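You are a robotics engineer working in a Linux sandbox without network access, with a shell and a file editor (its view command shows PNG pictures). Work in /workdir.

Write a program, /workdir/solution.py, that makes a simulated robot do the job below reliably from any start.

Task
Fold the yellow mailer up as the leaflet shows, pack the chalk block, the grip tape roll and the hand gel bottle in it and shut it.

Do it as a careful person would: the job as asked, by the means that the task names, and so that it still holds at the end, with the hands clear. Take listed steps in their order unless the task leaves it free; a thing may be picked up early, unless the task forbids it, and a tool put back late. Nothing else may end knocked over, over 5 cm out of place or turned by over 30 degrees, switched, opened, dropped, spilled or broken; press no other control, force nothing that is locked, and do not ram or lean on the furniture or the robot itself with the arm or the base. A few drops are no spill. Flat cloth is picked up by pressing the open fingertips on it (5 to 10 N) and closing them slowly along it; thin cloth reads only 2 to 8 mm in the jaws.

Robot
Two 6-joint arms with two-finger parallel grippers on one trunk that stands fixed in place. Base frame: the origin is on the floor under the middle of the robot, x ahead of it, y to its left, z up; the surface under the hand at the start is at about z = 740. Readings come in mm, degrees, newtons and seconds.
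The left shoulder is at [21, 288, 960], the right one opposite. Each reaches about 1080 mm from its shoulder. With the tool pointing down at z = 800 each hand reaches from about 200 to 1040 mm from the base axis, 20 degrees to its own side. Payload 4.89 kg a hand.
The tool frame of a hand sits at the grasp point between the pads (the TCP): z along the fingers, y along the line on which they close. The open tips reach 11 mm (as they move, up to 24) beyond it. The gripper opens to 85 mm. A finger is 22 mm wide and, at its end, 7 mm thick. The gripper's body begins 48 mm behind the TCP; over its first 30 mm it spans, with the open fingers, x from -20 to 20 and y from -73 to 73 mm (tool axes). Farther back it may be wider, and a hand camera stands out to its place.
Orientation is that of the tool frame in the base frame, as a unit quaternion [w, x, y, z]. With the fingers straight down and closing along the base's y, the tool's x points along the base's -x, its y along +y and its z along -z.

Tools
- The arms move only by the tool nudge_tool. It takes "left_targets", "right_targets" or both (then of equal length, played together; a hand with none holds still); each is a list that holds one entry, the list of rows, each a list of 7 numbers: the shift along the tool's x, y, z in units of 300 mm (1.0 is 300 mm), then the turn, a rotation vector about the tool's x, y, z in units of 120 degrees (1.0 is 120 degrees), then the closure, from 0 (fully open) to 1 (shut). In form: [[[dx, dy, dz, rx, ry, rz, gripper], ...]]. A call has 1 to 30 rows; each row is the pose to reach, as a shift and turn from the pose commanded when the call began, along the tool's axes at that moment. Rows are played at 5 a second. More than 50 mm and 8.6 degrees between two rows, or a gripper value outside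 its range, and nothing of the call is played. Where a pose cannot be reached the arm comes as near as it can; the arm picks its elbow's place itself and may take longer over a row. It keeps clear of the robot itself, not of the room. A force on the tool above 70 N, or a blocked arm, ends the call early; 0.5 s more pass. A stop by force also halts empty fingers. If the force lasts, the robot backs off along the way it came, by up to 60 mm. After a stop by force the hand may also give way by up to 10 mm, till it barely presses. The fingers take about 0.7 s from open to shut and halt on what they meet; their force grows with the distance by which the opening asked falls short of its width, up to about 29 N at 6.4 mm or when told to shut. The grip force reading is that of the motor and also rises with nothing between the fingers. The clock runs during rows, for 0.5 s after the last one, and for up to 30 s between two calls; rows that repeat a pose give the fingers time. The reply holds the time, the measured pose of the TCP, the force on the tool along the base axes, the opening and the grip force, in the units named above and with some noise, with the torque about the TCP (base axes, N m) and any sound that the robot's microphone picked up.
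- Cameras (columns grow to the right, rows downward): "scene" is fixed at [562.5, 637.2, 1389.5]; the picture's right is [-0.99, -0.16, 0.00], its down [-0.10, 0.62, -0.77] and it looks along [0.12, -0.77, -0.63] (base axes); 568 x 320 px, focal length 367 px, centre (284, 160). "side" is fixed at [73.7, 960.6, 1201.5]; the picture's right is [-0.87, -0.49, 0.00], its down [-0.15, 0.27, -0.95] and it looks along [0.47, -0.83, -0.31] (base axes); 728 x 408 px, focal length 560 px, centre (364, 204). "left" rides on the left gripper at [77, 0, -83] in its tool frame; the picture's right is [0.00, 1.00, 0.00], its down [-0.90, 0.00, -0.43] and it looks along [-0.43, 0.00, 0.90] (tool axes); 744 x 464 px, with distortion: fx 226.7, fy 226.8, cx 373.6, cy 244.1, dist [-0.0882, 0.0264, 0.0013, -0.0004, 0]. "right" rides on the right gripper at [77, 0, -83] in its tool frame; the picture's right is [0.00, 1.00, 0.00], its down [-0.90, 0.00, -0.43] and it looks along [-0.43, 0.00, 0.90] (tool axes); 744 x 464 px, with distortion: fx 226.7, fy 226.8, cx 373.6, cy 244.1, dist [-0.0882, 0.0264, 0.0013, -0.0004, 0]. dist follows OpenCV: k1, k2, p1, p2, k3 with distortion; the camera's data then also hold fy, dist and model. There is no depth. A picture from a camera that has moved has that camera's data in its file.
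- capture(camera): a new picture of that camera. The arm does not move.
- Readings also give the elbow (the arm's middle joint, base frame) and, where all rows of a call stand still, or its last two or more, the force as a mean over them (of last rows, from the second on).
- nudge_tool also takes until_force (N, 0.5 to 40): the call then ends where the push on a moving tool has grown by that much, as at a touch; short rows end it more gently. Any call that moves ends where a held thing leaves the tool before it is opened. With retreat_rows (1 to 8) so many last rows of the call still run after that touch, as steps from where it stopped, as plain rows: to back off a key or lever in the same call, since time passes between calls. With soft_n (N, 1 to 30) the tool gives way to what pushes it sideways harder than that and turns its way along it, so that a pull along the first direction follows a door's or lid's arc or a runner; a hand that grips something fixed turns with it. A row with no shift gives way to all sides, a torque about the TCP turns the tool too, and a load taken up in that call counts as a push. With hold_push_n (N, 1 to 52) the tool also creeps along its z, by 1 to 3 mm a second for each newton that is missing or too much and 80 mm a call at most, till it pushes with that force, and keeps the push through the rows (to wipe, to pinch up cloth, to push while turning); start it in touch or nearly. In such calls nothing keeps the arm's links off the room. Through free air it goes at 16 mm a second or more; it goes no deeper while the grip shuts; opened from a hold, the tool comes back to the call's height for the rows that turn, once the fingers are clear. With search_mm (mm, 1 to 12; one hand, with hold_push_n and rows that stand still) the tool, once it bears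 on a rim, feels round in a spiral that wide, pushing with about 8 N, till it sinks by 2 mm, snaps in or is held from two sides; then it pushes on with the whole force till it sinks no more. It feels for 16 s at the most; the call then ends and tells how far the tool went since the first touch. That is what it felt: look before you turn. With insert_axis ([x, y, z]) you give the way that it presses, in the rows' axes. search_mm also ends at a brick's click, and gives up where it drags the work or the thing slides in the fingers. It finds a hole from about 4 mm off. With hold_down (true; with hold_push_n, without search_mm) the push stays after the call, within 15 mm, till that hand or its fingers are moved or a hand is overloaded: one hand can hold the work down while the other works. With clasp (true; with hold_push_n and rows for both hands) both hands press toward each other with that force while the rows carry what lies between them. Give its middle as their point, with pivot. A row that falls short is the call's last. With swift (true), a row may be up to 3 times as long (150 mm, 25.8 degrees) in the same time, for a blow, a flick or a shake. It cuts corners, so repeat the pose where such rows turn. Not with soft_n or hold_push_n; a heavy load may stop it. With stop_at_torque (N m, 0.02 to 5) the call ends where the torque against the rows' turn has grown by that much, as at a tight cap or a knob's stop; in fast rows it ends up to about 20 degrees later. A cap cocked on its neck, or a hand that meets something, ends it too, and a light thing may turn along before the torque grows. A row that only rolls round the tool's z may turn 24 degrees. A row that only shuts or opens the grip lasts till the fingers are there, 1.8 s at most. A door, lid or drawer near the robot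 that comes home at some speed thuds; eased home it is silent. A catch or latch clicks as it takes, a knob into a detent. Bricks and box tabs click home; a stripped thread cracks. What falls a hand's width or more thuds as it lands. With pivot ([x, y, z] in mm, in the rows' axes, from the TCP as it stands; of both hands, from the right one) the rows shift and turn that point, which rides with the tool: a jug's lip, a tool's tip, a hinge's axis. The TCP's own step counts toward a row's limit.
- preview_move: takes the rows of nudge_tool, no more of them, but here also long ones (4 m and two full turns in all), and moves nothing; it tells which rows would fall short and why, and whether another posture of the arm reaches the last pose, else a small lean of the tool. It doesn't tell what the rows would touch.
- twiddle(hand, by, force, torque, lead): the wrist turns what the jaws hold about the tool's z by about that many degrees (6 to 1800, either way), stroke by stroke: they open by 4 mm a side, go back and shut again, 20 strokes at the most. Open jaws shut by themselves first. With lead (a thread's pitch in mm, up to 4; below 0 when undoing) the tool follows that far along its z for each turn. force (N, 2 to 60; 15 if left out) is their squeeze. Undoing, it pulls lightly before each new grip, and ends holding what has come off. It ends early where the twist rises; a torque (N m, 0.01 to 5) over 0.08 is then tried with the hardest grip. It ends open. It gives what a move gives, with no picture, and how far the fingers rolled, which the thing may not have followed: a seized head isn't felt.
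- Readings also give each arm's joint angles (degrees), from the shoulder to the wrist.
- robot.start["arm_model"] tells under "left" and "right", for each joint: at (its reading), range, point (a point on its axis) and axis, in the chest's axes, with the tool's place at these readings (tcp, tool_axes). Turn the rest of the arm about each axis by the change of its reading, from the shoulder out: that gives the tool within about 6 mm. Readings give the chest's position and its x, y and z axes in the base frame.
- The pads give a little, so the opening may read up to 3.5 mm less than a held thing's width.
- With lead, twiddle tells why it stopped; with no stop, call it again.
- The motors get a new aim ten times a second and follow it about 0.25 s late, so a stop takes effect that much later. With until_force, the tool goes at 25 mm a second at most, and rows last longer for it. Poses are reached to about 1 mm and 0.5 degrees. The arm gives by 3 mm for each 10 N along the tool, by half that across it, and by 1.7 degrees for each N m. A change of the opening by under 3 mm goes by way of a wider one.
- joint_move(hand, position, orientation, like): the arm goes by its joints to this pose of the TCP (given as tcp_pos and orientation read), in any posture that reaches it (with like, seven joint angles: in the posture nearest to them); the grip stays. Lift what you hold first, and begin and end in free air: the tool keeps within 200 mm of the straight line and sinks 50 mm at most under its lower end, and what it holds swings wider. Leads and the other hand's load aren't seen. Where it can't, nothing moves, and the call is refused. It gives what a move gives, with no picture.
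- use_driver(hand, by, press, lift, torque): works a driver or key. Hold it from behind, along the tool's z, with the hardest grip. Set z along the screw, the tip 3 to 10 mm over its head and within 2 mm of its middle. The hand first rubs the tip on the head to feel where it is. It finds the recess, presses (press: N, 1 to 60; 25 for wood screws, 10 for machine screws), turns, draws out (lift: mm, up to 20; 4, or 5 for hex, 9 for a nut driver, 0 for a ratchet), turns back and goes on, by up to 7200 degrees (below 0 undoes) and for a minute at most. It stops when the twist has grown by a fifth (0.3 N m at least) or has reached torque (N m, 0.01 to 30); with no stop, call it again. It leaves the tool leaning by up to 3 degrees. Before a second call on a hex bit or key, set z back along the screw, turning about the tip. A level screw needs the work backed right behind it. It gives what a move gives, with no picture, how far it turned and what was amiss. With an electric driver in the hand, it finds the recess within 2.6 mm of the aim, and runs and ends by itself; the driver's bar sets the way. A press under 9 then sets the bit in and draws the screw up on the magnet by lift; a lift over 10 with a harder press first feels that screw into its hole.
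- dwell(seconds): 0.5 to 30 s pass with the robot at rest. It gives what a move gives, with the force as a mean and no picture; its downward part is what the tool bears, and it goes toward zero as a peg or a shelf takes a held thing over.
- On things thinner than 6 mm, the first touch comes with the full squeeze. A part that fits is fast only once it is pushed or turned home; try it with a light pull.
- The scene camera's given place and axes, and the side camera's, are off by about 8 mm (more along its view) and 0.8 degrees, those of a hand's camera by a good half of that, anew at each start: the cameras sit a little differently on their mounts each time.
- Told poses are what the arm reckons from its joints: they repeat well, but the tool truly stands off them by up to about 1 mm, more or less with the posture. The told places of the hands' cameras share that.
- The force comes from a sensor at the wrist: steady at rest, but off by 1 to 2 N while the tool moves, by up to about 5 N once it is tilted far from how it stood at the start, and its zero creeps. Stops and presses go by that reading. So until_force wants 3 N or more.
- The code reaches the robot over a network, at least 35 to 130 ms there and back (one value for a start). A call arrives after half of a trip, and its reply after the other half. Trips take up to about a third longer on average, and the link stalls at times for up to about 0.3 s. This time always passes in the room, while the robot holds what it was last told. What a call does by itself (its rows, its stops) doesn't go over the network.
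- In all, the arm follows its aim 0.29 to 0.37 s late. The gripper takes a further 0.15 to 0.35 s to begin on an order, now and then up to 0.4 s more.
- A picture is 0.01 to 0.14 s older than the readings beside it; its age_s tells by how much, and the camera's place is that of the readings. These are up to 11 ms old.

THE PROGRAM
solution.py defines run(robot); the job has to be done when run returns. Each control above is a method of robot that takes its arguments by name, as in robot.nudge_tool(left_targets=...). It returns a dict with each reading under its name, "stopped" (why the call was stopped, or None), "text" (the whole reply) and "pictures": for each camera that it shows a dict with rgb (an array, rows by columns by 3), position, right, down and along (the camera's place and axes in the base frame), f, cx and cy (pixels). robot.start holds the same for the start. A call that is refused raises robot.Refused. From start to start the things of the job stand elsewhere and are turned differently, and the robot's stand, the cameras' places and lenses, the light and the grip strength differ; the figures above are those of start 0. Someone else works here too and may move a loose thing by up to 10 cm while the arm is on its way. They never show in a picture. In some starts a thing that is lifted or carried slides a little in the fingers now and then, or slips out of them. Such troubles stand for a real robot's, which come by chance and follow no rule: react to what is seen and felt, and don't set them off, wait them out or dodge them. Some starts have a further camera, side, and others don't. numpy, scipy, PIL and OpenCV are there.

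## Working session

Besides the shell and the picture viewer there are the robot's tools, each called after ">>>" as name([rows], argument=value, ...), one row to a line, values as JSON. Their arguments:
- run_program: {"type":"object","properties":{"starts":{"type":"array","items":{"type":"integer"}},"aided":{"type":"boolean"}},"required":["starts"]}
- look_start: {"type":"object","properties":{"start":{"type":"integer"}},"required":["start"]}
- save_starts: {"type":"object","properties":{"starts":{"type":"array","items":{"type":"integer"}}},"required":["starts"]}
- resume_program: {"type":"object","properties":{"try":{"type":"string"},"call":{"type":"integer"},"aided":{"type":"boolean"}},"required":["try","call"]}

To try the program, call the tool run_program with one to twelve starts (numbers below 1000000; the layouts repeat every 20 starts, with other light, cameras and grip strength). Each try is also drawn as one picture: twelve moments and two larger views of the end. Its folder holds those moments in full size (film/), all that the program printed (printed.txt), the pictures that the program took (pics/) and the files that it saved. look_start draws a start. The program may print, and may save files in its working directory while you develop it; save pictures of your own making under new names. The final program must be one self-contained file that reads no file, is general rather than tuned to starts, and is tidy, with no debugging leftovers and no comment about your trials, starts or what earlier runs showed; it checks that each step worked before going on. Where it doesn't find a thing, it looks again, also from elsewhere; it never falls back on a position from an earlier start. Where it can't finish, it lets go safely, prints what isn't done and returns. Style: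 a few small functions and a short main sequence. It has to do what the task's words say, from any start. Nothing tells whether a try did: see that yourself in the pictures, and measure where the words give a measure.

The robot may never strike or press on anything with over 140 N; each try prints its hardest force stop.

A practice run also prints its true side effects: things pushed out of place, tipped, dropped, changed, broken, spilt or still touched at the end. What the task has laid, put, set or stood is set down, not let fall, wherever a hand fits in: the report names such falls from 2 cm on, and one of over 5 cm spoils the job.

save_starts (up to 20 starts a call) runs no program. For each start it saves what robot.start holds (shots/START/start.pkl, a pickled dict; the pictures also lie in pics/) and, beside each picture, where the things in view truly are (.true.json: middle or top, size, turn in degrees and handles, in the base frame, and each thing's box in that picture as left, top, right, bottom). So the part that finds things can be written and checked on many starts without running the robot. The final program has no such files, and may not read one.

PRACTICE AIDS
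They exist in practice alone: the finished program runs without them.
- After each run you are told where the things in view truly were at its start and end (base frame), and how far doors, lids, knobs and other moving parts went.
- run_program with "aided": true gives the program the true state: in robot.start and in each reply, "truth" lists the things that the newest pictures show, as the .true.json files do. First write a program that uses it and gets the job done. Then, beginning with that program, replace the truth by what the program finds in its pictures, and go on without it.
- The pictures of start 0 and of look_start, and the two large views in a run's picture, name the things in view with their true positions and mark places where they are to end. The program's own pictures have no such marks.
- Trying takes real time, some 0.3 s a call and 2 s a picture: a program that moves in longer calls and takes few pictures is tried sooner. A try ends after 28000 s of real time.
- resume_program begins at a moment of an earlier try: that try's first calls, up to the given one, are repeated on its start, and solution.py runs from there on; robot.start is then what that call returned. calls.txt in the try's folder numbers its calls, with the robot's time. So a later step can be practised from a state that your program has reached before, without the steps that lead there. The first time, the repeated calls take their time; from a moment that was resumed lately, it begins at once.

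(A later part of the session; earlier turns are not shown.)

```bash
cd /workdir; for r in 040_start26 040_start27 040_start14 040_start12 037_start18 037_start0 037_start17 037_start8 037_start5; do echo == $r; ./lt $r 500 200 | grep -E "back 154|back done|back nudged|side over|pinched|slid|pressed|seated|click|CHECK|Not done" | sed -E 's/\| l \[[^|]*\|/|/; s/ \[[0-9]+, -?[0-9]+, 7[0-9]+\].*//' ; done
```

```text
== 040_start26
#66 back 154 t138 | r [145 2 4] d[-1.1 2.9 10.4] F[-3.2 0.7 21.9] g0 | bwall=140 lid=1 rwtop=1
#71 back done t163 | bwall=84 lid=1 rwtop=1
#125 back nudged t288 | r [118 61 120] d[0.1 0.6 0.4] F[-0.6 1.9 0.1] g0 | bwall=91 fwall=84 lid=2
#134 side over t312 | r [52 -5 68] d[-0.1 0.1 0.6] F[-1.2 1.2 2.9] g0 | bwall=82 fwall=85 lid=1 riwall=15 rwtop=66
#138 pinched t326 | r [93 -4 15] d[-1.8 1.2 4. ] F[-3.2 -0.8 8.8] g22 | bwall=86 fwall=86 lid=1 riwall=74 rwtop=89
#139 pinched t331 | r [94 -5 11] d[-0.3 0.4 1.6] F[-0.7 0. 5.6] g9 | fwall=86 lid=1 riwall=108 rwtop=72
 #140: heard: click, click
#140 slid t333 | r [94 -4 3] d[-0.7 1.1 4.3] F[-0.9 0.2 10.1] g9 | fwall=86 lid=1 riwall=99 rwtop=81
#144 pressed t341 | r [94 10 58] d[-1. 0.3 9. ] F[ 0.5 -4.9 19.7] g0 | fwall=86 lid=1 riwall=94 rwtop=85
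#145 seated t343 | r [95 -5 75] d[-0. 0.3 -0.1] F[-0.8 0. 0.3] g0 | fwall=86 lid=1 riwall=94 rwtop=85
#160 side over t380 | bwall=86 fwall=86 liwall=12 lwtop=68 riwall=94 rwtop=85
#164 pinched t395 | fwall=86 liwall=109 lwtop=71 lid=1 riwall=94 rwtop=85
 #165: heard: click, click
#165 slid t397 | fwall=86 liwall=99 lwtop=81 lid=1 riwall=94 rwtop=85
#169 pressed t405 | liwall=93 lwtop=87 lid=1 riwall=94 rwtop=85
#170 seated t407 | liwall=92 lwtop=87 lid=1 riwall=94 rwtop=85
#254 wall pressed t594 | r [103 1 56] d[-0.1 2.7 9.5] F[-1.3 -2. 21.4] g0 | bwall=90 fwall=86 lid=-1 riwall=94 rwtop=85
== 040_start27
#55 back 154 t100 | r [145 2 4] d[-1.1 2.3 10.3] F[-0.1 0.6 21.6] g0 | bwall=140 lid=1 rwtop=1
#60 back done t124 | bwall=83 lid=1 rwtop=1
#114 back nudged t243 | r [118 60 121] d[0. 0.3 1.1] F[ 2.2 1.1 -0. ] g0 | bwall=91 fwall=84 lid=3
#123 side over t266 | r [52 -5 68] d[ 0.1 -0.4 1. ] F[-0.5 -2. 1.5] g0 | bwall=82 fwall=85 lid=1 riwall=20 rwtop=62
#127 pinched t280 | r [94 -5 14] d[-0.8 -0.3 2.6] F[-1.8 0.1 4.1] g9 | fwall=85 lid=1 riwall=110 rwtop=70
#128 slid t282 | r [94 -5 13] d[-0.9 0.3 11.9] F[ 2.4 -6.2 24.3] g9 | bwall=84 fwall=85 lid=1 riwall=105 rwtop=75
 #132: heard: click, click
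#132 pressed t289 | r [94 10 58] d[-1.1 0. 9.3] F[ 0.1 -2.9 17.1] g0 | fwall=85 lid=1 riwall=98 rwtop=81
#133 seated t292 | r [95 -5 75] d[-0.4 -0.3 0.5] F[-0. -0.6 -0.8] g0 | fwall=85 lid=1 riwall=98 rwtop=81
#148 side over t327 | bwall=84 fwall=85 liwall=13 lwtop=68 riwall=99 rwtop=80
#152 pinched t340 | fwall=85 liwall=110 lwtop=70 lid=1 riwall=99 rwtop=80
#153 slid t342 | fwall=85 liwall=104 lwtop=76 lid=1 riwall=99 rwtop=80
 #157: heard: click, click
#157 pressed t350 | liwall=92 lwtop=88 lid=1 riwall=99 rwtop=80
#158 seated t352 | liwall=92 lwtop=88 lid=1 riwall=99 rwtop=80
#242 wall pressed t530 | r [103 -1 56] d[-0.1 2.6 9.8] F[ 2. 0.1 21.6] g0 | bwall=90 fwall=85 lid=-1 riwall=100 rwtop=79
== 040_start14
#51 back 154 t94 | r [145 2 3] d[-0.5 2.6 9.8] F[-0.1 -1.4 28.3] g0 | bwall=140 lid=1 rwtop=2
#56 back done t118 | bwall=84 lid=1 rwtop=1
#110 back nudged t240 | r [118 61 120] d[0.5 0.5 0.3] F[-0.7 1.1 -0.9] g0 | bwall=92 fwall=84 lid=2
#119 side over t263 | r [52 -5 68] d[0.3 0.2 1. ] F[-0.4 -1.9 2.4] g0 | bwall=82 fwall=85 lid=1 riwall=16 rwtop=65
#124 pinched t277 | r [92 -4 15] d[-2.5 0.8 3.7] F[-4.1 -1.9 9.4] g20 | bwall=86 fwall=86 lid=1 riwall=81 rwtop=84
#125 pinched t282 | r [94 -5 10] d[-0.7 0.2 0.9] F[-2.1 -0.9 4.7] g9 | fwall=86 lid=1 riwall=109 rwtop=72
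 #126: heard: click, click
#126 slid t284 | r [94 -4 3] d[-0.3 1.2 3.7] F[ 0.1 -0.3 10.5] g9 | bwall=86 fwall=86 lid=1 riwall=99 rwtop=81
#130 pressed t291 | r [94 10 57] d[-1.3 0.2 8.4] F[ 0.9 -5.9 21.5] g0 | fwall=86 lid=1 riwall=91 rwtop=88
#131 seated t294 | r [94 -5 75] d[-0.6 0.4 -0.4] F[ 0. -0.7 -0.5] g0 | fwall=86 lid=1 riwall=91 rwtop=88
#146 side over t330 | bwall=86 fwall=86 liwall=13 lwtop=67 riwall=92 rwtop=88
#151 pinched t345 | fwall=86 liwall=108 lwtop=72 riwall=92 rwtop=88
 #152: heard: click, click
#152 slid t348 | fwall=86 liwall=100 lwtop=81 riwall=92 rwtop=88
#156 pressed t355 | liwall=90 lwtop=89 riwall=92 rwtop=88
#157 seated t357 | liwall=90 lwtop=89 riwall=92 rwtop=88
#247 wall pressed t565 | r [103 0 55] d[-0.1 2.9 9. ] F[-1.8 0.8 21.8] g0 | bwall=90 fwall=85 lid=-1 riwall=92 rwtop=87
== 040_start12
#51 back 154 t99 | r [145 2 3] d[-0.9 2.5 9.9] F[-0.4 2.5 19.5] g0 | bwall=139 lid=1 rwtop=1
#56 back done t124 | bwall=82 lid=1 rwtop=1
#110 back nudged t250 | r [118 60 120] d[ 0. -0.2 0.1] F[ 0.8 3. -0.7] g0 | bwall=90 fwall=84 lid=3
#119 side over t274 | r [52 -5 68] d[ 0.4 -0.3 0.6] F[0.7 1.3 1.4] g0 | bwall=81 fwall=84 lid=1 riwall=14 rwtop=67
#123 pinched t288 | r [95 -5 11] d[-0.2 0. 0.1] F[-0.9 0.3 1.6] g9 | fwall=84 lid=1 riwall=110 rwtop=70
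#124 slid t291 | r [95 -4 6] d[-0.2 0.8 4.7] F[ 0.7 -0.1 11.6] g9 | fwall=84 lid=1 riwall=109 rwtop=71
 #128: heard: click, click
#128 pressed t299 | r [94 10 58] d[-1. 0.1 9. ] F[ 2.1 -3.9 16.7] g0 | fwall=84 lid=1 riwall=99 rwtop=80
#129 seated t301 | r [95 -5 75] d[ 0.1 -0. 0.1] F[ 0.1 0.6 -0.7] g0 | fwall=84 lid=1 riwall=99 rwtop=80
#144 side over t338 | bwall=84 fwall=84 liwall=13 lwtop=67 riwall=100 rwtop=79
#148 pinched t352 | fwall=84 liwall=107 lwtop=73 lid=1 riwall=100 rwtop=79
 #149: heard: click, click
#149 slid t354 | fwall=84 liwall=100 lwtop=80 lid=1 riwall=100 rwtop=79
#153 pressed t362 | liwall=92 lwtop=87 lid=1 riwall=100 rwtop=79
#154 seated t365 | liwall=92 lwtop=87 lid=1 riwall=100 rwtop=79
#236 wall pressed t556 | r [103 1 55] d[-0.3 2.1 9.2] F[ 1. -0. 18.9] g0 | bwall=89 fwall=84 lid=-1 riwall=103 rwtop=76
== 037_start18
#47 back 154 t88 | r [145 2 4] d[-0.4 2.3 10.5] F[-1.9 -0.5 26.1] g0 | bwall=138 lid=1 rwtop=2
#52 back done t112 | bwall=82 lid=1 rwtop=1
#102 back nudged t229 | r [118 60 120] d[0.1 0.3 0.2] F[-0.6 2.8 -1.1] g0 | bwall=91 fwall=84 lid=3
#111 side over t252 | r [52 -5 67] d[-0.1 -0.1 0.2] F[-0.4 1.2 1.8] g0 | bwall=81 fwall=86 lid=1 riwall=14 rwtop=68
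#114 pinched t265 | r [95 -5 25] d[ 0.2 0.1 -0.7] F[ 0. -0.1 -0.7] g9 | fwall=86 lid=1 riwall=108 rwtop=72
 #115: heard: click, click
#115 slid t268 | r [95 -4 19] d[-0.2 0.7 7.3] F[ 1.6 -1.2 18.9] g10 | fwall=86 lid=1 riwall=101 rwtop=80
#118 pressed t275 | r [94 10 58] d[-1.1 -0.5 9.2] F[-0.2 -6.6 24.1] g0 | fwall=86 lid=1 riwall=95 rwtop=84
#119 seated t277 | r [95 -5 75] d[-0.4 0.1 -0.4] F[ 0.1 0.3 -0.3] g0 | fwall=86 lid=1 riwall=95 rwtop=84
#134 side over t312 | bwall=84 fwall=86 liwall=13 lwtop=67 riwall=96 rwtop=83
#137 pinched t325 | liwall=110 lwtop=70 lid=1 riwall=96 rwtop=83
 #138: heard: click, click
#138 slid t327 | liwall=100 lwtop=81 lid=1 riwall=96 rwtop=83
#141 pressed t335 | liwall=92 lwtop=89 lid=1 riwall=96 rwtop=83
#142 seated t337 | liwall=91 lwtop=89 lid=1 riwall=96 rwtop=83
#209 wall pressed t503 | r [103 0 56] d[-0.6 3.1 9.8] F[-0.2 0.6 22.5] g0 | bwall=90 fwall=86 lid=-1 riwall=98 rwtop=81
== 037_start0
#61 back 154 t128 | r [145 2 3] d[-0.5 2.4 10. ] F[-1. 2.3 28.3] g0 | bwall=139 lid=1 rwtop=2
#66 back done t152 | bwall=82 lid=1 rwtop=1
#116 back nudged t274 | r [118 60 120] d[-0.1 0.4 0.1] F[ 0.7 3.4 -0.6] g0 | bwall=92 fwall=84 lid=2
#125 side over t298 | r [52 -5 68] d[-0.3 0.2 0.9] F[-0.4 0.6 2.3] g0 | bwall=81 fwall=85 lid=1 riwall=14 rwtop=66
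#128 pinched t310 | r [95 -5 26] d[-0.2 0.1 0.3] F[-0.6 -0.4 -0.1] g9 | fwall=85 lid=1 riwall=110 rwtop=70
 #129: heard: click, click
#129 slid t313 | r [95 -4 17] d[-0. 1. 5.] F[ 1.1 0. 13.3] g9 | bwall=84 fwall=85 lid=1 riwall=100 rwtop=80
#132 pressed t321 | r [94 10 57] d[-1.1 0.3 8.5] F[-0.2 -4.7 23.3] g0 | fwall=85 lid=1 riwall=95 rwtop=84
#133 seated t323 | r [95 -5 75] d[ 0.1 0.5 -0.1] F[-0.4 0.1 -0. ] g0 | fwall=85 lid=1 riwall=95 rwtop=84
#148 side over t360 | bwall=84 fwall=85 liwall=13 lwtop=68 riwall=96 rwtop=83
#151 pinched t372 | liwall=110 lwtop=70 lid=1 riwall=96 rwtop=83
 #152: heard: click, click
#152 slid t375 | fwall=85 liwall=100 lwtop=80 lid=1 riwall=96 rwtop=83
#155 pressed t382 | liwall=91 lwtop=88 lid=1 riwall=96 rwtop=83
#156 seated t385 | liwall=91 lwtop=88 lid=1 riwall=96 rwtop=83
#223 wall pressed t556 | r [104 1 54] d[-0.2 2. 8.4] F[ 1.4 1.3 19.2] g0 | bwall=89 fwall=85 lid=-1 riwall=97 rwtop=82
== 037_start17
#43 back 154 t84 | r [144 2 3] d[-1.1 2.6 10. ] F[-1.3 1.3 22. ] g0 | bwall=139 lid=1 rwtop=1
#48 back done t108 | bwall=82 lid=1 rwtop=1
#98 back nudged t227 | r [118 61 120] d[0.2 0.6 0.4] F[-0.2 1.2 0.6] g0 | bwall=91 fwall=84 lid=2
#107 side over t250 | r [52 -5 68] d[ 0. -0. 1.4] F[ 0.1 -0.2 1.6] g0 | bwall=81 fwall=85 lid=1 riwall=14 rwtop=65
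#110 pinched t263 | r [94 -5 26] d[-0.5 0.2 -0.1] F[ 0.4 -1.6 0.8] g9 | fwall=85 lid=1 riwall=109 rwtop=71
 #111: heard: click, click
#111 slid t266 | r [94 -4 19] d[-0.4 1.3 7.1] F[ 1.9 -2. 16.6] g10 | fwall=85 lid=1 riwall=100 rwtop=80
#114 pressed t273 | r [94 10 58] d[-1.1 0.4 9. ] F[ 0.5 -5.7 19.1] g0 | fwall=85 lid=1 riwall=96 rwtop=83
#115 seated t275 | r [95 -5 75] d[-0.2 -0.1 0.4] F[-0.1 -0.6 -0.2] g0 | fwall=85 lid=1 riwall=96 rwtop=83
#130 side over t310 | bwall=84 fwall=85 liwall=13 lwtop=67 riwall=97 rwtop=82
#133 pinched t322 | liwall=110 lwtop=70 lid=1 riwall=97 rwtop=82
 #134: heard: click, click
#134 slid t325 | liwall=100 lwtop=81 lid=1 riwall=97 rwtop=82
#137 pressed t332 | liwall=93 lwtop=86 lid=1 riwall=97 rwtop=82
#138 seated t335 | liwall=93 lwtop=86 lid=1 riwall=97 rwtop=82
#205 wall pressed t505 | r [104 0 55] d[0.3 1.9 8.5] F[ 1.2 -0.3 18.6] g0 | bwall=90 fwall=85 lid=-1 riwall=98 rwtop=81
== 037_start8
#42 back 154 t82 | r [145 2 3] d[-0.9 1.8 9.8] F[-2. 1.1 24.1] g0 | bwall=140 lid=1 rwtop=1
#47 back done t106 | bwall=83 lid=1 rwtop=1
#97 back nudged t225 | r [118 60 120] d[ 0.2 -0.1 0.4] F[1.1 3.6 0.1] g0 | bwall=90 fwall=84 lid=3
#106 side over t248 | r [52 -6 68] d[-0.3 -0.7 1. ] F[-0.5 -0.8 2. ] g0 | bwall=82 fwall=86 lid=1 riwall=20 rwtop=61
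#109 pinched t261 | r [95 -5 27] d[ 0.1 -0.3 0.6] F[-1.1 0.6 2.5] g9 | fwall=86 lid=1 riwall=109 rwtop=71
 #110: heard: click, click
#110 slid t264 | r [94 -5 22] d[-0.4 0.4 10. ] F[ 3.5 -3.4 24.7] g10 | fwall=86 lid=1 riwall=100 rwtop=80
#113 pressed t272 | r [93 10 57] d[-1.7 -0.4 8.5] F[ 0.2 -5.4 18.9] g0 | fwall=86 lid=1 riwall=94 rwtop=85
#114 seated t274 | r [94 -5 74] d[-0.5 -0.4 -0.5] F[-0.3 0.3 -0.8] g0 | fwall=86 lid=1 riwall=94 rwtop=85
#129 side over t312 | bwall=85 fwall=86 liwall=13 lwtop=68 riwall=94 rwtop=85
#132 pinched t326 | liwall=109 lwtop=71 lid=1 riwall=94 rwtop=85
 #133: heard: click, click
#133 slid t328 | fwall=86 liwall=100 lwtop=81 lid=1 riwall=94 rwtop=85
#136 pressed t336 | liwall=90 lwtop=89 lid=1 riwall=94 rwtop=85
#137 seated t338 | liwall=90 lwtop=89 lid=1 riwall=94 rwtop=85
#204 wall pressed t510 | r [103 1 56] d[-0.5 2.7 9.8] F[ 1.5 -1.1 22.8] g0 | bwall=90 fwall=86 lid=-1 riwall=95 rwtop=84
== 037_start5
#55 back 154 t103 | r [145 2 3] d[-0.8 2.4 10.1] F[-3.6 1.2 21.6] g0 | bwall=138 lid=1 rwtop=1
#60 back done t127 | bwall=81 lid=1 rwtop=1
#110 back nudged t249 | r [119 61 120] d[0.6 0.6 0.4] F[-0.5 1.4 0.3] g0 | bwall=91 fwall=84 lid=2
#119 side over t273 | r [52 -5 68] d[ 0.2 -0.1 1. ] F[-1.1 0.7 2.5] g0 | bwall=80 fwall=85 lid=1 riwall=14 rwtop=67
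#123 pinched t286 | r [94 -6 25] d[-0.6 -0.6 -1.2] F[-0.2 -0.1 -0. ] g9 | fwall=85 lid=1 riwall=110 rwtop=70
#124 slid t289 | r [93 -4 17] d[-1.4 1. 4.7] F[ 1.4 -1.6 15.3] g9 | bwall=83 fwall=85 lid=1 riwall=108 rwtop=72
 #127: heard: click, click
#127 pressed t296 | r [94 10 58] d[-1.3 -0.2 9.3] F[ 1.2 -5.5 22.4] g0 | fwall=85 lid=1 riwall=99 rwtop=80
#128 seated t298 | r [95 -6 74] d[-0.4 -0.6 -1. ] F[-0.1 -0. 0.1] g0 | fwall=85 lid=1 riwall=99 rwtop=80
#143 side over t336 | bwall=84 fwall=85 liwall=12 lwtop=68 riwall=100 rwtop=79
#146 pinched t348 | liwall=83 lwtop=84 lid=1 riwall=100 rwtop=79
#147 slid t351 | liwall=86 lwtop=81 lid=1 riwall=100 rwtop=79
#150 pressed t359 | fwall=85 liwall=92 lwtop=78 lid=1 riwall=100 rwtop=79
#151 seated t361 | fwall=85 liwall=97 lwtop=74 lid=1 riwall=100 rwtop=79
FAILED the tabs of the left wall did not click home
```

```bash
cd /workdir; for s in 33 10; do echo == $s; grep -v -E "^ \[|^route|calibrated|notches" runs/040_start$s/log.txt | tail -22 | sed -E 's/\.0([],])/\1/g; s/ +/ /g' | cut -c1-260; done; grep -h -E "CHECK|^ears|^wing|sticks|lies" runs/040_start{26,27,14,12}/log.txt
```

```text
== 33
#70 front released t160 | r [ 110 -111 90] d[-0.1 -1.1 0.3] F[ 0.5 -1.3 -1.7] g0 | l [-46 16 4] d[-0.6 3.9 10.4] F[-0.5 3.5 22.6] g0 | bwall=80 fwall=88 lfear=-17 lid=1 rfear=-17 [559, 76, 741] -90.0
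#73 seen [551.8 75.3 -86.8] 86 [-7.2 -0.7 3.2]
#75 ear t171 | r [ 68 -26 16] d[-0.3 -0.6 0.3] F[1. 0. 0.2] g0 | bwall=80 fwall=85 lfear=-17 rfear=151 rwtop=1 [559, 76, 741] -90.0
#78 ear t182 | r [68 27 16] d[-0.1 0.1 -0.2] F[ 1.1 -2. 0.2] g0 | bwall=79 fwall=84 lfear=-17 rbear=141 rfear=85 rwtop=1 [558, 76, 741] -90.0
ears [np.False_, np.False_]
#85 seen [556.7 75.1 -89. ] 207 [-0.3 -0.9 0. ]
#88 held t199 | r [30 -5 8] d[-1. 2.1 7.6] F[-1.3 -0.8 15.7] g0 | bwall=78 fwall=84 lfear=-17 lid=1 rbear=79 rfear=85 rwtop=1 [557, 76, 741] -89.0
#91 seen [557.9 74.6 -88.7] 76 [ 0.9 -1.4 0.3]
#93 ear t208 | l [-69 -26 16] d[-0.5 -0. -0.1] F[-0.5 0.2 -0.2] g0 | bwall=67 fwall=88 lfear=146 rbear=79 rfear=85 [557, 74, 741] -90.0
#96 ear t218 | l [-68 27 16] d[-0.5 0. 0.3] F[ 0.5 -1.2 0.2] g0 | bwall=29 fwall=85 lbear=-2 lfear=82 lid=-1 rbear=79 rfear=85 [538, 57, 741] -75.0
ears [np.True_, np.False_]
CHECK
#103 seen [560.8 60.5 -87.8] 30 [ 22.8 2.5 -12.8]
#106 seen [567.5 61.2 -86.7] 37 [ 29.5 3.2 -11.7]
#109 held t237 | l [-31 -4 7] d[-0.2 1.8 6.8] F[ 0.3 -2. 16.8] g0 | bwall=30 fwall=85 lbear=-2 lfear=82 rbear=79 rfear=85 [539, 58, 741] -75.0
#112 seen [538.2 57.1 -74.3] 118 [-0.8 -0.9 0.7]
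#113 back nudged t242 | r [118 59 121] d[-0.4 -1. 0.5] F[ 0.1 -1.3 1.1] g0 | bwall=30 fwall=85 lbear=-2 lfear=82 rbear=79 rfear=85 [539, 57, 741] -75.0
#115 front nudged t249 | r [ 60 -70 46] d[ 0.1 -0.5 -0.4] F[ 0.7 -2.7 1.3] g0 | bwall=30 fwall=90 lbear=-2 lfear=82 rbear=79 rfear=85 [539, 57, 741] -75.0
#119 seen [538.3 56.8 -74.3] 123 [-0.7 -0.2 0.7]
 #121: stopped in row 9 (right hand): the force on the tool passed its limit at 79 N (the readings are from after the stop); the commanded pose is now the measured one
Not done: the mailer is not folded, not packed, not shut; stopped in row 9 (right hand): the force on the tool passed its limit at 79 N (the readings are from after the stop); the commanded pose is now the measured one.
#121 failed t257 | l [-27 32 8] d[0.2 1.8 7.1] F[-0.2 -1.4 1.2] g0 | r [185 -62 -39] d[0. 0. 0.] F[-0.6 -2.7 -1.9] g0 | bwall=30 fwall=89 lbear=-2 lfear=82 rfear=85 [539, 58, 741] -75.0
== 10
#32 seen [404.8 149.6 -91.2] 0 [-0.2 -0.4 -0.2]
#35 under t47 | r [ 45 -97 -11] d[-0.4 0.4 -0.3] F[ 0. -0.9 0.2] g0 | l [-67 239 35] d[ 0.7 -0.2 -0.4] F[-0.3 -0.2 0.8] g0 | [403, 150, 746] -91.0
#39 held t54 | r [40 17 5] d[-1. 1.7 10.3] F[ 2.2 -1. 21.8] g0 | bwall=12 lid=9 [403, 149, 741] -91.0
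#41 85 t66 | r [40 17 5] d[-1.1 1.6 10.2] F[ 1. -2.4 22.3] g0 | l [-59 82 172] d[-0. 0.3 0.2] F[-0.7 0.8 0.5] g0 | bwall=78 lid=11 tflap=1 [403, 150, 741] -91.0
#46 held t76 | r [144 2 3] d[-1.3 2.9 10. ] F[ 0.1 1. 25.2] g0 | bwall=35 lid=1 rwtop=1 tflap=1 [402, 149, 742] -92.0
#51 back 154 t95 | r [144 2 3] d[-1.5 2.4 10.1] F[-0.5 0.9 25.1] g0 | l [ 0 29 27] d[-0.1 1.5 4.5] F[-0.7 1.9 12.4] g0 | bwall=138 lbear=-4 lid=1 rbear=-5 rlwing=-1 rwtop=2 [399, 149, 741] -91.0
#56 back done t120 | bwall=82 lid=1 rbear=-1 rlwing=-1 rwtop=1 tflap=1 [395, 148, 742] -90.0
#59 seen [395.6 147.6 -90. ] 185 [ 0.6 -0.4 0. ]
#63 seen [405.9 146.7 -90.3] 198 [-0.1 -0.3 -0.3]
#66 held t135 | l [-45 15 4] d[-0. 2.7 10.2] F[ 1.3 0.5 31.4] g0 | bwall=80 lbear=-1 lid=1 rlwing=-1 [406, 147, 741] -90.0
#68 front 150 t145 | r [ 54 -27 22] d[-1.1 -2.7 7.2] F[ 3.6 -13.2 14.3] g0 | l [-45 16 4] d[-0.2 3.3 10.2] F[-1.3 4.5 29.9] g0 | bwall=80 fwall=146 lbear=-1 lfear=-26 lid=1 rfear=-26 [408, 147, 741] -89.0
#70 front released t162 | r [ 109 -110 90] d[-0.6 -0.1 -0.1] F[ 0.9 -0.5 -1. ] g0 | l [-45 16 4] d[-0.2 3.5 10.2] F[-1.5 4. 30. ] g0 | bwall=80 fwall=89 lfear=-18 lid=1 rfear=-18 [408, 147, 741] -89.0
#73 seen [408. 146.9 -89.1] 115 [ 0. -0.1 -0.1]
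#75 ear t173 | r [ 69 -25 16] d[ 0.2 0.1 -0.3] F[ 0.6 0.2 -0.6] g0 | bwall=80 fwall=87 lfear=-18 rfear=146 [408, 147, 741] -89.0
#78 ear t183 | r [68 26 16] d[ 0.3 -0.4 0.3] F[ 0.1 -1.5 0.1] g0 | bwall=77 fwall=85 lfear=-18 rbear=143 rfear=82 [408, 147, 741] -89.0
ears [np.False_, np.False_]
#85 seen [406. 146.5 -89. ] 213 [-0. -0.5 0. ]
#88 held t200 | r [29 -4 7] d[-0.4 1.4 6.9] F[-0.8 -0.8 15.7] g0 | bwall=77 fwall=85 lfear=-18 lid=1 rbear=80 rfear=82 [406, 147, 741] -89.0
#91 seen [405.9 146.7 -89.1] 95 [-0.1 -0.3 -0.1]
 #92: stopped in row 9 (right hand): the force on the tool passed its limit at 70 N (the readings are from after the stop); the commanded pose is now the measured one
Not done: the mailer is not folded, not packed, not shut; stopped in row 9 (right hand): the force on the tool passed its limit at 70 N (the readings are from after the stop); the commanded pose is now the measured one.
#92 failed t204 | l [-134 -78 15] d[0. 0. 0.] F[-0.2 0. 0.8] g0 | r [30 -5 8] d[-0.3 -0.2 7.1] F[-0.7 -0.9 1.1] g0 | bwall=65 fwall=75 lfear=-22 rbear=80 rfear=82 [403, 146, 741] -86.0
ears [np.False_, np.False_]
ears [np.False_, np.False_]
   #188: stopped in row 7 (right hand): the force on the tool changed by as much as was asked; the commanded pose now lies on the row's line, as far along as the tool got
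lies hand gel bottle [-57.2   9.6   0. ] [630.7 217.1  -0.2] ([628.0, 216.0, 754.0], 1.0)
   #207: stopped in row 7 (right hand): the force on the tool changed by as much as was asked; the commanded pose now lies on the row's line, as far along as the tool got
lies hand gel bottle [-56.8   9.5   0. ] [630.8 217.1  -0.2] ([629.0, 216.0, 754.0], 1.0)
lies chalk block [-8.9  8.6  0. ] [629.7 169.2 179.3] ([630.0, 169.0, 758.0], -180.0)
   #224: stopped in row 7 (right hand): the force on the tool changed by as much as was asked; the commanded pose now lies on the row's line, as far along as the tool got
lies hand gel bottle [-58.5   9.4   0. ] [630.7 216.5  -0.4] ([628.0, 216.0, 754.0], 1.0)
lies chalk block [-10.8   8.8   0. ] [ 630.1  168.8 -180. ] ([629.0, 169.0, 758.0], -180.0)
lies grip tape roll [51.3 -0.6  0. ] [620.6 106.8 143.4] ([617.0, 109.0, 755.0], -129.0)
sticks out 0.0 8979
sticks out 0.0 8537
ears [np.False_, np.False_]
ears [np.False_, np.False_]
   #176: stopped in row 5 (right hand): the force on the tool changed by as much as was asked; the commanded pose now lies on the row's line, as far along as the tool got
lies hand gel bottle [-59.1   7.7   0. ] [630.7 221.2   1.1] ([629.0, 219.0, 754.0], 2.0)
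   #193: stopped in row 7 (right hand): the force on the tool changed by as much as was asked; the commanded pose now lies on the row's line, as far along as the tool got
lies hand gel bottle [-59.3   7.9   0. ] [630.8 221.2   0.9] ([629.0, 219.0, 754.0], 2.0)
lies chalk block [-9.6  7.9  0. ] [630.8 171.5   0.3] ([631.0, 170.0, 758.0], 0.0)
   #212: stopped in row 7 (right hand): the force on the tool changed by as much as was asked; the commanded pose now lies on the row's line, as far along as the tool got
lies hand gel bottle [-62.9   7.9   0. ] [631.  221.4   1.2] ([629.0, 219.0, 754.0], 2.0)
lies chalk block [-12.6   8.    0. ] [631.2 171.1   0.5] ([631.0, 170.0, 758.0], 0.0)
lies grip tape roll [49.6  0.7  0. ] [623.9 108.9 144.2] ([621.0, 110.0, 755.0], -15.0)
sticks out 0.0 8701
sticks out 0.0 9830
ears [np.False_, np.False_]
ears [np.False_, np.False_]
   #175: stopped in row 7 (right hand): the force on the tool changed by as much as was asked; the commanded pose now lies on the row's line, as far along as the tool got
lies hand gel bottle [-59.5   6.8   0. ] [570.8 121.3   1.1] ([570.0, 119.0, 754.0], 2.0)
   #198: stopped in row 7 (right hand): the force on the tool changed by as much as was asked; the commanded pose now lies on the row's line, as far along as the tool got
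lies hand gel bottle [-59.1   7.3   0. ] [571.2 121.2   1. ] ([570.0, 119.0, 754.0], 2.0)
lies chalk block [-40.8   9.6   0. ] [573.5 102.9 358.7] ([574.0, 71.0, 758.0], 180.0)
   #217: stopped in row 7 (right hand): the force on the tool changed by as much as was asked; the commanded pose now lies on the row's line, as far along as the tool got
lies hand gel bottle [-62.1   3.7   0. ] [567.8 121.    0.9] ([566.0, 119.0, 754.0], 2.0)
lies chalk block [-12.9   5.1   0. ] [569.3  71.8 178.9] ([570.0, 70.0, 758.0], 180.0)
lies grip tape roll [51.2 -2.9  0. ] [561.2   7.7  96.2] ([559.0, 9.0, 755.0], -60.0)
sticks out 0.0 8998
sticks out 0.0 9902
ears [np.False_, np.False_]
ears [np.False_, np.False_]
   #172: stopped in row 7 (right hand): the force on the tool changed by as much as was asked; the commanded pose now lies on the row's line, as far along as the tool got
lies hand gel bottle [-57.6   7.1   0. ] [680.5 117.9   1.5] ([677.0, 117.0, 754.0], 2.0)
   #189: stopped in row 7 (right hand): the force on the tool changed by as much as was asked; the commanded pose now lies on the row's line, as far along as the tool got
lies hand gel bottle [-57.6   7.7   0. ] [680.7 117.8   1.5] ([677.0, 117.0, 754.0], 2.0)
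lies chalk block [-7.8  7.7  0. ] [680.7  68.    0.6] ([679.0, 68.0, 758.0], 0.0)
   #206: stopped in row 7 (right hand): the force on the tool changed by as much as was asked; the commanded pose now lies on the row's line, as far along as the tool got
lies hand gel bottle [-59.8   6.9   0. ] [680.2 117.8   1.3] ([677.0, 117.0, 754.0], 2.0)
lies chalk block [-9.7  6.1  0. ] [679.6  67.7   0.5] ([678.0, 68.0, 758.0], 0.0)
lies grip tape roll [53.2  0.5  0. ] [674.1   4.8 172.9] ([670.0, 7.0, 755.0], 156.0)
sticks out 0.0 8699
sticks out 0.0 8903
```

```bash
cd /workdir; grep -A22 -E "^#(89|92) " runs/040_start10/texts.txt | cut -c1-200 | grep -v -i -E "truth|^ *$" | head -70; ls runs/040_start10 runs/040_start10/pics | tail -40
```

```text
#89 nudge_tool t: 201.2
left_tcp_pos: [388.2, 319.7, 887.8]
left_orientation: [0.001, -0.008, 0.985, -0.175]
left_wrist_force: [-0.1, 0.4, 0.5]
left_mean force: [-0.04, 0.31, 0.36]
left_ft_torque: [-0.02, -0.02, -0.01]
left_grip_width: 0.0
left_grasp_force: 23.6
left_joint angles: [-21.2, -14.6, 0.0, 143.1, 121.2, 71.1, -21.5]
left_elbow: [-36.9, 375.2, 1370.8]
right_tcp_pos: [402.5, 106.9, 768.9]
right_orientation: [-0.155, 0.696, -0.684, -0.154]
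right_wrist_force: [-1.1, 0.8, 16.0]
right_mean force: [-0.89, 0.68, 15.73]
right_ft_torque: [0.01, -0.01, 0.0]
right_grip_width: 0.0
right_grasp_force: 20.0
right_joint angles: [36.8, 35.5, 0.0, 116.3, 167.4, 69.9, -51.4]
right_elbow: [254.0, -267.0, 1306.0]
left joints allow a turn about the tool's z of: [150.0, -190.0]
chest position: [-0.3, -0.0, 960.1]
chest axes: [[1.0, 0.0, 0.0002], [0.0, 1.0, 0.0], [-0.0002, 0.0, 1.0]]
#90 capture taken
--
#92 nudge_tool t: 203.8
left_tcp_pos: [326.0, 283.3, 778.4]
left_orientation: [0.002, -0.008, 0.996, -0.084]
left_wrist_force: [0.0, 0.2, 0.8]
left_ft_torque: [-0.01, 0.0, 0.0]
left_grip_width: 0.0
left_grasp_force: 24.1
left_joint angles: [-8.5, 1.0, 0.0, 158.0, 157.8, 80.4, -7.7]
left_elbow: [69.0, 414.2, 1384.9]
right_tcp_pos: [401.0, 106.9, 769.2]
right_orientation: [-0.152, 0.696, -0.685, -0.153]
right_wrist_force: [-0.9, 0.7, 1.1]
right_ft_torque: [-0.04, -0.08, -0.04]
right_grip_width: 0.0
right_grasp_force: 20.5
right_joint angles: [36.9, 35.3, 0.0, 116.2, 166.8, 70.1, -51.3]
right_elbow: [252.1, -267.0, 1306.9]
left joints allow a turn about the tool's z of: [160.0, -180.0]
chest position: [-0.3, -0.1, 960.1]
chest axes: [[1.0, -0.0002, 0.0004], [0.0002, 1.0, 0.0002], [-0.0004, -0.0002, 1.0]]
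stops so far: 1, the hardest at 70 N
stopped in row 9 (right hand): the force on the tool passed its limit at 70 N (the readings are from after the stop); the commanded pose is now the measured one
#93 capture taken
027_left.json
027_left.png
028_right.json
028_right.png
030_left.json
030_left.png
031_right.json
031_right.png
036_left.json
036_left.png
037_right.json
037_right.png
074_left.json
074_left.png
075_right.json
075_right.png
079_left.json
079_left.png
080_right.json
080_right.png
091_left.json
091_left.png
092_right.json
092_right.png
102_right.json
102_right.png
106_left.json
106_left.png
107_right.json
107_right.png
112_left.json
112_left.png
113_right.json
113_right.png
116_left.json
116_left.png
117_right.json
117_right.png
118_scene.json
118_scene.png
```

```bash
cd /workdir; cat sheet; python3 - <<'E'
import cv2,numpy as np
d='runs/040_start10/pics/'
ims=[cv2.imread(d+n+'.png') for n in ('112_left','113_right','116_left','117_right')]
cv2.imwrite('tmp/sheet.png',np.vstack([np.hstack(ims[:2]),np.hstack(ims[2:])]))
E
ls runs/040_start33/film runs/040_start33/pics | tr '\n' ' '
```

```text
#!/usr/bin/env python3
import sys,glob,cv2,numpy as np
# sheet pattern cols width [x0 y0 x1 y1]
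d=sorted(glob.glob('/workdir/runs/*'))[-1]
pat=sys.argv[1]; fs=sorted(glob.glob(pat if '/' in pat else d+'/pics/*'+pat+'.png')); cols=int(sys.argv[2]); w=int(sys.argv[3])
ims=[]
for f in fs:
    im=cv2.imread(f)
    if len(sys.argv)>4: x0,y0,x1,y1=map(int,sys.argv[4:8]); im=im[y0:y1,x0:x1]
    im=cv2.resize(im,(w,int(w*im.shape[0]/im.shape[1])),interpolation=cv2.INTER_AREA if w<im.shape[1] else cv2.INTER_CUBIC); cv2.putText(im,f.split('/')[-1][:-4],(4,14),0,.45,(0,0,255)); ims.append(im)
h=max(i.shape[0] for i in ims); ims=[np.pad(i,((0,h-i.shape[0]),(0,0),(0,0))) for i in ims]
while len(ims)%cols: ims.append(ims[0]*0)
cv2.imwrite('/workdir/tmp/sheet.png',np.vstack([np.hstack(ims[i:i+cols]) for i in range(0,len(ims),cols)]))
runs/040_start33/film: 00_0s.png 01_24s.png 02_35s.png 03_60s.png 04_71s.png 05_91s.png 06_116s.png 07_143s.png 08_170s.png 09_207s.png 10_234s.png 11_262s.png  runs/040_start33/pics: 000_left.json 000_left.png 000_right.json 000_right.png 000_scene.json 000_scene.png 000_side.json 000_side.png 001_left.json 001_left.png 002_right.json 002_right.png 004_left.json 004_left.png 005_right.json 005_right.png 008_left.json 008_left.png 009_right.json 009_right.png 011_left.json 011_left.png 012_right.json 012_right.png 015_right.json 015_right.png 016_left.json 016_left.png 017_right.json 017_right.png 019_left.json 019_left.png 020_right.json 020_right.png 027_left.json 027_left.png 028_right.json 028_right.png 030_left.json 030_left.png 031_right.json 031_right.png 036_left.json 036_left.png 037_right.json 037_right.png 073_left.json 073_left.png 074_right.json 074_right.png 078_left.json 078_left.png 079_right.json 079_right.png 091_left.json 091_left.png 092_right.json 092_right.png 102_right.json 102_right.png 106_left.json 106_left.png 107_right.json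 107_right.png 112_left.json 112_left.png 113_right.json 113_right.png 123_left.json 123_left.png 126_left.json 126_left.png 127_right.json 127_right.png 129_left.json 129_left.png 130_right.json 130_right.png 136_left.json 136_left.png 137_right.json 137_right.png 144_left.json 144_left.png 145_right.json 145_right.png 148_left.json 148_left.png 149_right.json 149_right.png 150_scene.json 150_scene.png 
```

View /workdir/tmp/sheet.png

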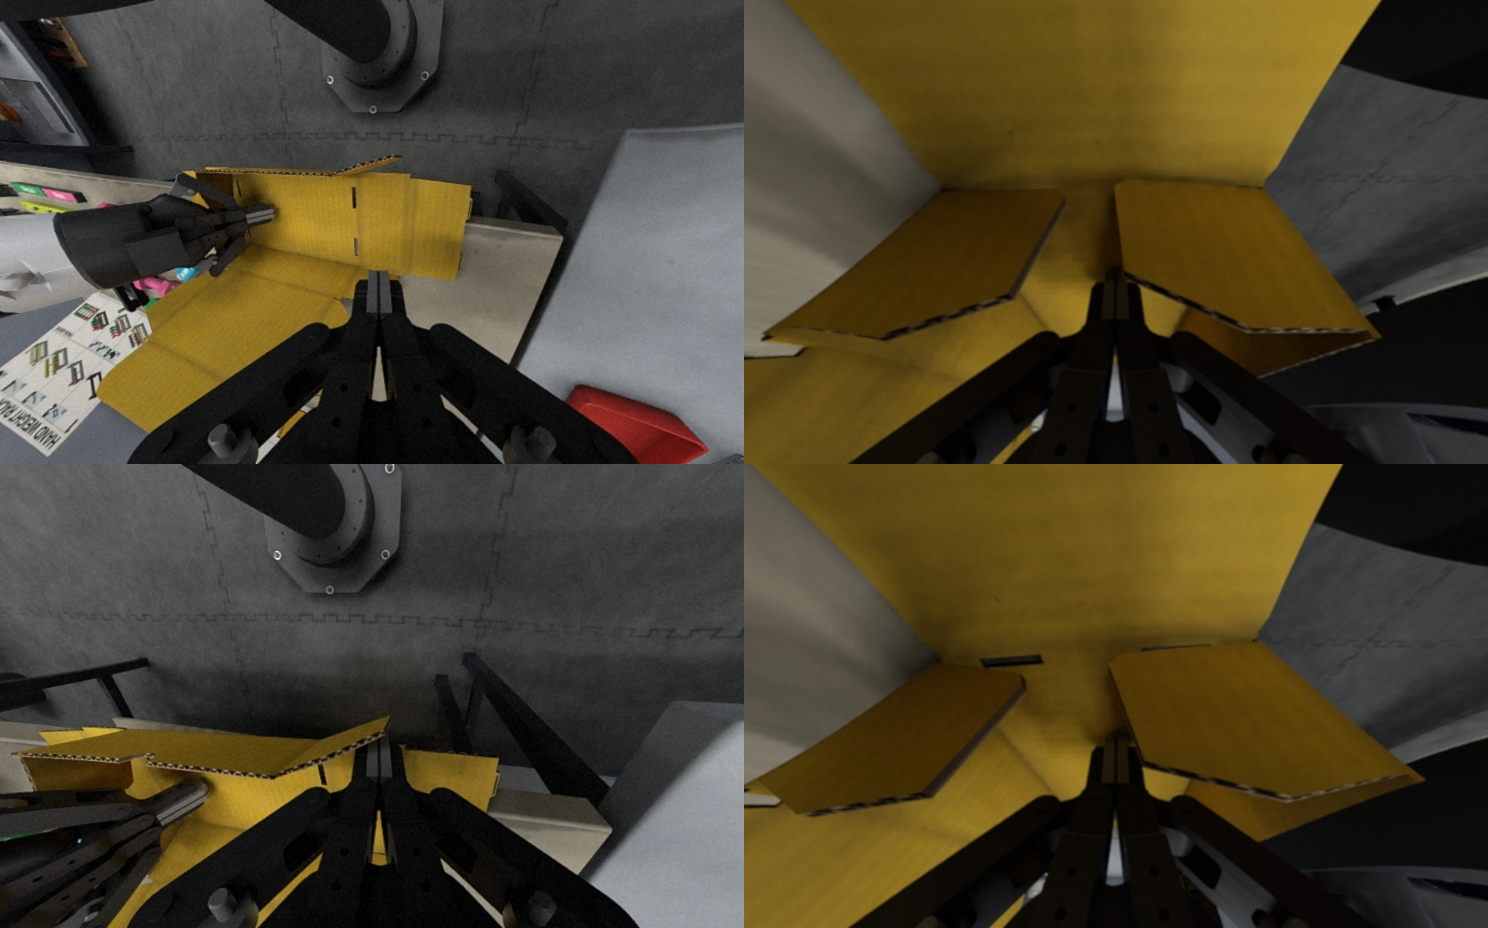

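```bash
cd /workdir; for r in runs/037_* runs/040_*; do echo == $r; grep -E " held | ear t|seen" $r/log.txt | awk '/ ear t/{n++} n>=2 && n<4 || (n==4 && / ear t/)' | tail -n +3 | sed -E 's/\.0([],])/\1/g; s/ +/ /g; s/ (lid|rbear|rfear|rwtop|lwtop)=-?[0-9]+//g' | cut -c1-170 | head -3; done
```

```text
== runs/037_start0
#96 held t231 | r [30 -5 7] d[-0.4 1.1 6.5] F[ 0.7 0.2 15.6] g0 | bwall=77 fwall=84 lfear=-16 [406, 25, 741] -88.0
#99 seen [404.6 25.2 -88.5] 95 [-1.4 0.2 -0.5]
#101 ear t241 | l [-68 -25 17] d[-0.1 0.3 0.3] F[-0.9 -0.4 0.2] g0 | bwall=77 fwall=86 lbear=-1 lfear=146 [406, 25, 741] -88.0
== runs/037_start10
== runs/037_start12
#94 held t212 | r [30 -5 7] d[-0.9 1.5 6.5] F[ 0.5 1.1 12.8] g0 | bwall=78 fwall=84 lfear=-13 rlwing=-1 [607, 175, 741] -88.0
#97 seen [607. 175.5 -88.2] 94 [ 0. 0.5 -0.2]
#99 ear t222 | l [-69 -25 16] d[-0.3 0.1 -0.2] F[-0.6 0.1 0.6] g0 | bwall=78 fwall=85 lfear=145 [607, 175, 741] -88.0
== runs/037_start14
#86 held t194 | r [30 -5 7] d[-0.2 1.9 6.1] F[ 0.3 -2.4 14.5] g0 | bwall=80 fwall=84 lfear=-14 [407, 76, 741] -89.0
#89 seen [404.9 76.4 -88.6] 75 [-2.1 0.4 0.4]
#91 ear t203 | l [-69 -25 16] d[-0.2 0.3 0.1] F[-1.5 -0. 0.7] g0 | bwall=80 fwall=86 lbear=-6 lfear=146 [406, 76, 741] -89.0
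== runs/037_start17
#78 held t186 | r [30 -5 7] d[-1. 1.8 6.6] F[-2. 1.2 11.4] g0 | bwall=77 fwall=84 lfear=-13 [605, 79, 741] -89.0
#81 seen [604.1 79.5 -88.3] 94 [-0.9 0.5 0.7]
#83 ear t195 | l [-68 -26 16] d[-0.1 -0.2 -0.2] F[0.3 0.7 0.5] g0 | bwall=77 fwall=86 lfear=146 [605, 79, 741] -89.0
== runs/037_start18
#82 held t189 | r [30 -5 8] d[-0.3 1.6 7.1] F[-1.1 0.7 16. ] g0 | bwall=77 fwall=84 lfear=-13 [458, 36, 741] -89.0
#85 seen [458.8 35.1 -88.2] 75 [ 0.8 -0.9 0.8]
#87 ear t198 | l [-69 -26 16] d[-0.7 -0.1 0.3] F[ 0.6 -0.1 1.8] g0 | bwall=77 fwall=86 lfear=146 [458, 36, 741] -89.0
== runs/037_start5
#90 held t206 | r [30 -5 7] d[-1. 1.7 6.9] F[-1.7 0.1 13.8] g0 | bwall=76 fwall=84 lfear=-13 rlwing=-1 [556, 228, 741] -89.0
#93 seen [555.1 228.3 -88.5] 88 [-0.9 0.3 0.5]
#95 ear t216 | l [-69 -25 16] d[-0.9 0.2 0.1] F[-1.8 -0.7 1.9] g0 | bwall=76 fwall=87 lbear=-1 lfear=146 [556, 228, 741] -89.0
== runs/037_start8
#77 held t184 | r [30 -5 7] d[-0.2 0.7 6.4] F[ 0.1 1.6 13.5] g0 | bwall=79 fwall=84 lfear=-14 rlwing=-1 [453, 176, 741] -89.0
#80 seen [451.5 177.2 -89.5] 82 [-1.5 1.2 -0.5]
#82 ear t193 | l [-69 -26 16] d[-0.5 -0.1 0.2] F[ 0.1 -0.6 0.3] g0 | bwall=79 fwall=86 lfear=146 [453, 176, 741] -89.0
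== runs/040_start10
#88 held t200 | r [29 -4 7] d[-0.4 1.4 6.9] F[-0.8 -0.8 15.7] g0 | bwall=77 fwall=85 lfear=-18 [406, 147, 741] -89.0
#91 seen [405.9 146.7 -89.1] 95 [-0.1 -0.3 -0.1]
== runs/040_start12
#88 held t206 | r [30 -5 7] d[-0.9 1.3 6.5] F[ 0.7 1.5 12.2] g0 | bwall=77 fwall=84 lfear=-13 [604, 174, 741] -89.0
#91 seen [604.1 174.2 -89.1] 96 [ 0.1 0.2 -0.1]
#93 ear t216 | l [-69 -26 16] d[-0.4 -0.2 -0.1] F[-0.4 0.2 1.1] g0 | bwall=77 fwall=85 lfear=146 [604, 174, 741] -89.0
== runs/040_start14
#88 held t198 | r [30 -4 7] d[-0.8 2.2 6.5] F[-1.2 -0.2 13.9] g0 | bwall=78 fwall=84 lfear=-15 [404, 76, 741] -90.0
#91 seen [402.2 76.7 -89.5] 81 [-1.8 0.7 0.5]
#93 ear t207 | l [-69 -26 16] d[-0.5 -0. 0.2] F[-1.3 0.7 0.1] g0 | bwall=78 fwall=86 lfear=146 [404, 76, 741] -90.0
== runs/040_start22
#79 held t187 | r [30 -5 7] d[-1.4 1.5 6.8] F[-2.6 1.1 15.8] g0 | bwall=76 fwall=84 lfear=-15 [453, 177, 741] -89.0
#82 seen [451.7 177.5 -89.4] 78 [-1.3 0.5 -0.4]
#84 ear t196 | l [-69 -25 17] d[-1. 0. 0.4] F[-0.5 0.7 0.8] g0 | bwall=76 fwall=86 lbear=-1 lfear=144 [453, 176, 741] -89.0
== runs/040_start26
#103 held t244 | r [30 -4 7] d[-1. 2. 7.] F[-1. -1.2 14.8] g0 | bwall=79 fwall=84 lfear=-13 rlwing=-1 [555, 184, 741] -88.0
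#106 seen [554.8 183.8 -88.3] 92 [-0.2 -0.2 -0.3]
#108 ear t254 | l [-69 -26 16] d[-0.3 -0.5 0.3] F[-0.4 -0.1 0.3] g0 | bwall=79 fwall=86 lfear=146 [555, 184, 741] -88.0
== runs/040_start27
#92 held t201 | r [30 -5 7] d[-1.1 1. 7. ] F[ 0.4 -2.6 15.2] g0 | bwall=78 fwall=84 lfear=-13 rlwing=-1 [555, 225, 741] -89.0
#95 seen [554.1 224.9 -89.3] 90 [-0.9 -0.1 -0.3]
#97 ear t210 | l [-68 -26 16] d[-0.1 -0. -0.4] F[-0.9 0.5 0.5] g0 | bwall=78 fwall=86 lbear=-1 lfear=146 [555, 225, 741] -89.0
== runs/040_start33
#88 held t199 | r [30 -5 8] d[-1. 2.1 7.6] F[-1.3 -0.8 15.7] g0 | bwall=78 fwall=84 lfear=-17 [557, 76, 741] -89.0
#91 seen [557.9 74.6 -88.7] 76 [ 0.9 -1.4 0.3]
#93 ear t208 | l [-69 -26 16] d[-0.5 -0. -0.1] F[-0.5 0.2 -0.2] g0 | bwall=67 fwall=88 lfear=146 [557, 74, 741] -90.0
== runs/040_start5
#92 held t210 | r [30 -5 7] d[-0.9 1.5 6.9] F[-1.8 1. 14.4] g0 | bwall=76 fwall=84 lfear=-13 [553, 224, 741] -90.0
#95 seen [552.4 224.7 -89.5] 90 [-0.6 0.7 0.5]
#97 ear t220 | l [-69 -25 17] d[-0.4 0.3 0.4] F[-2.3 -0.4 1.4] g0 | bwall=76 fwall=86 lbear=-1 lfear=145 [553, 224, 741] -90.0
```

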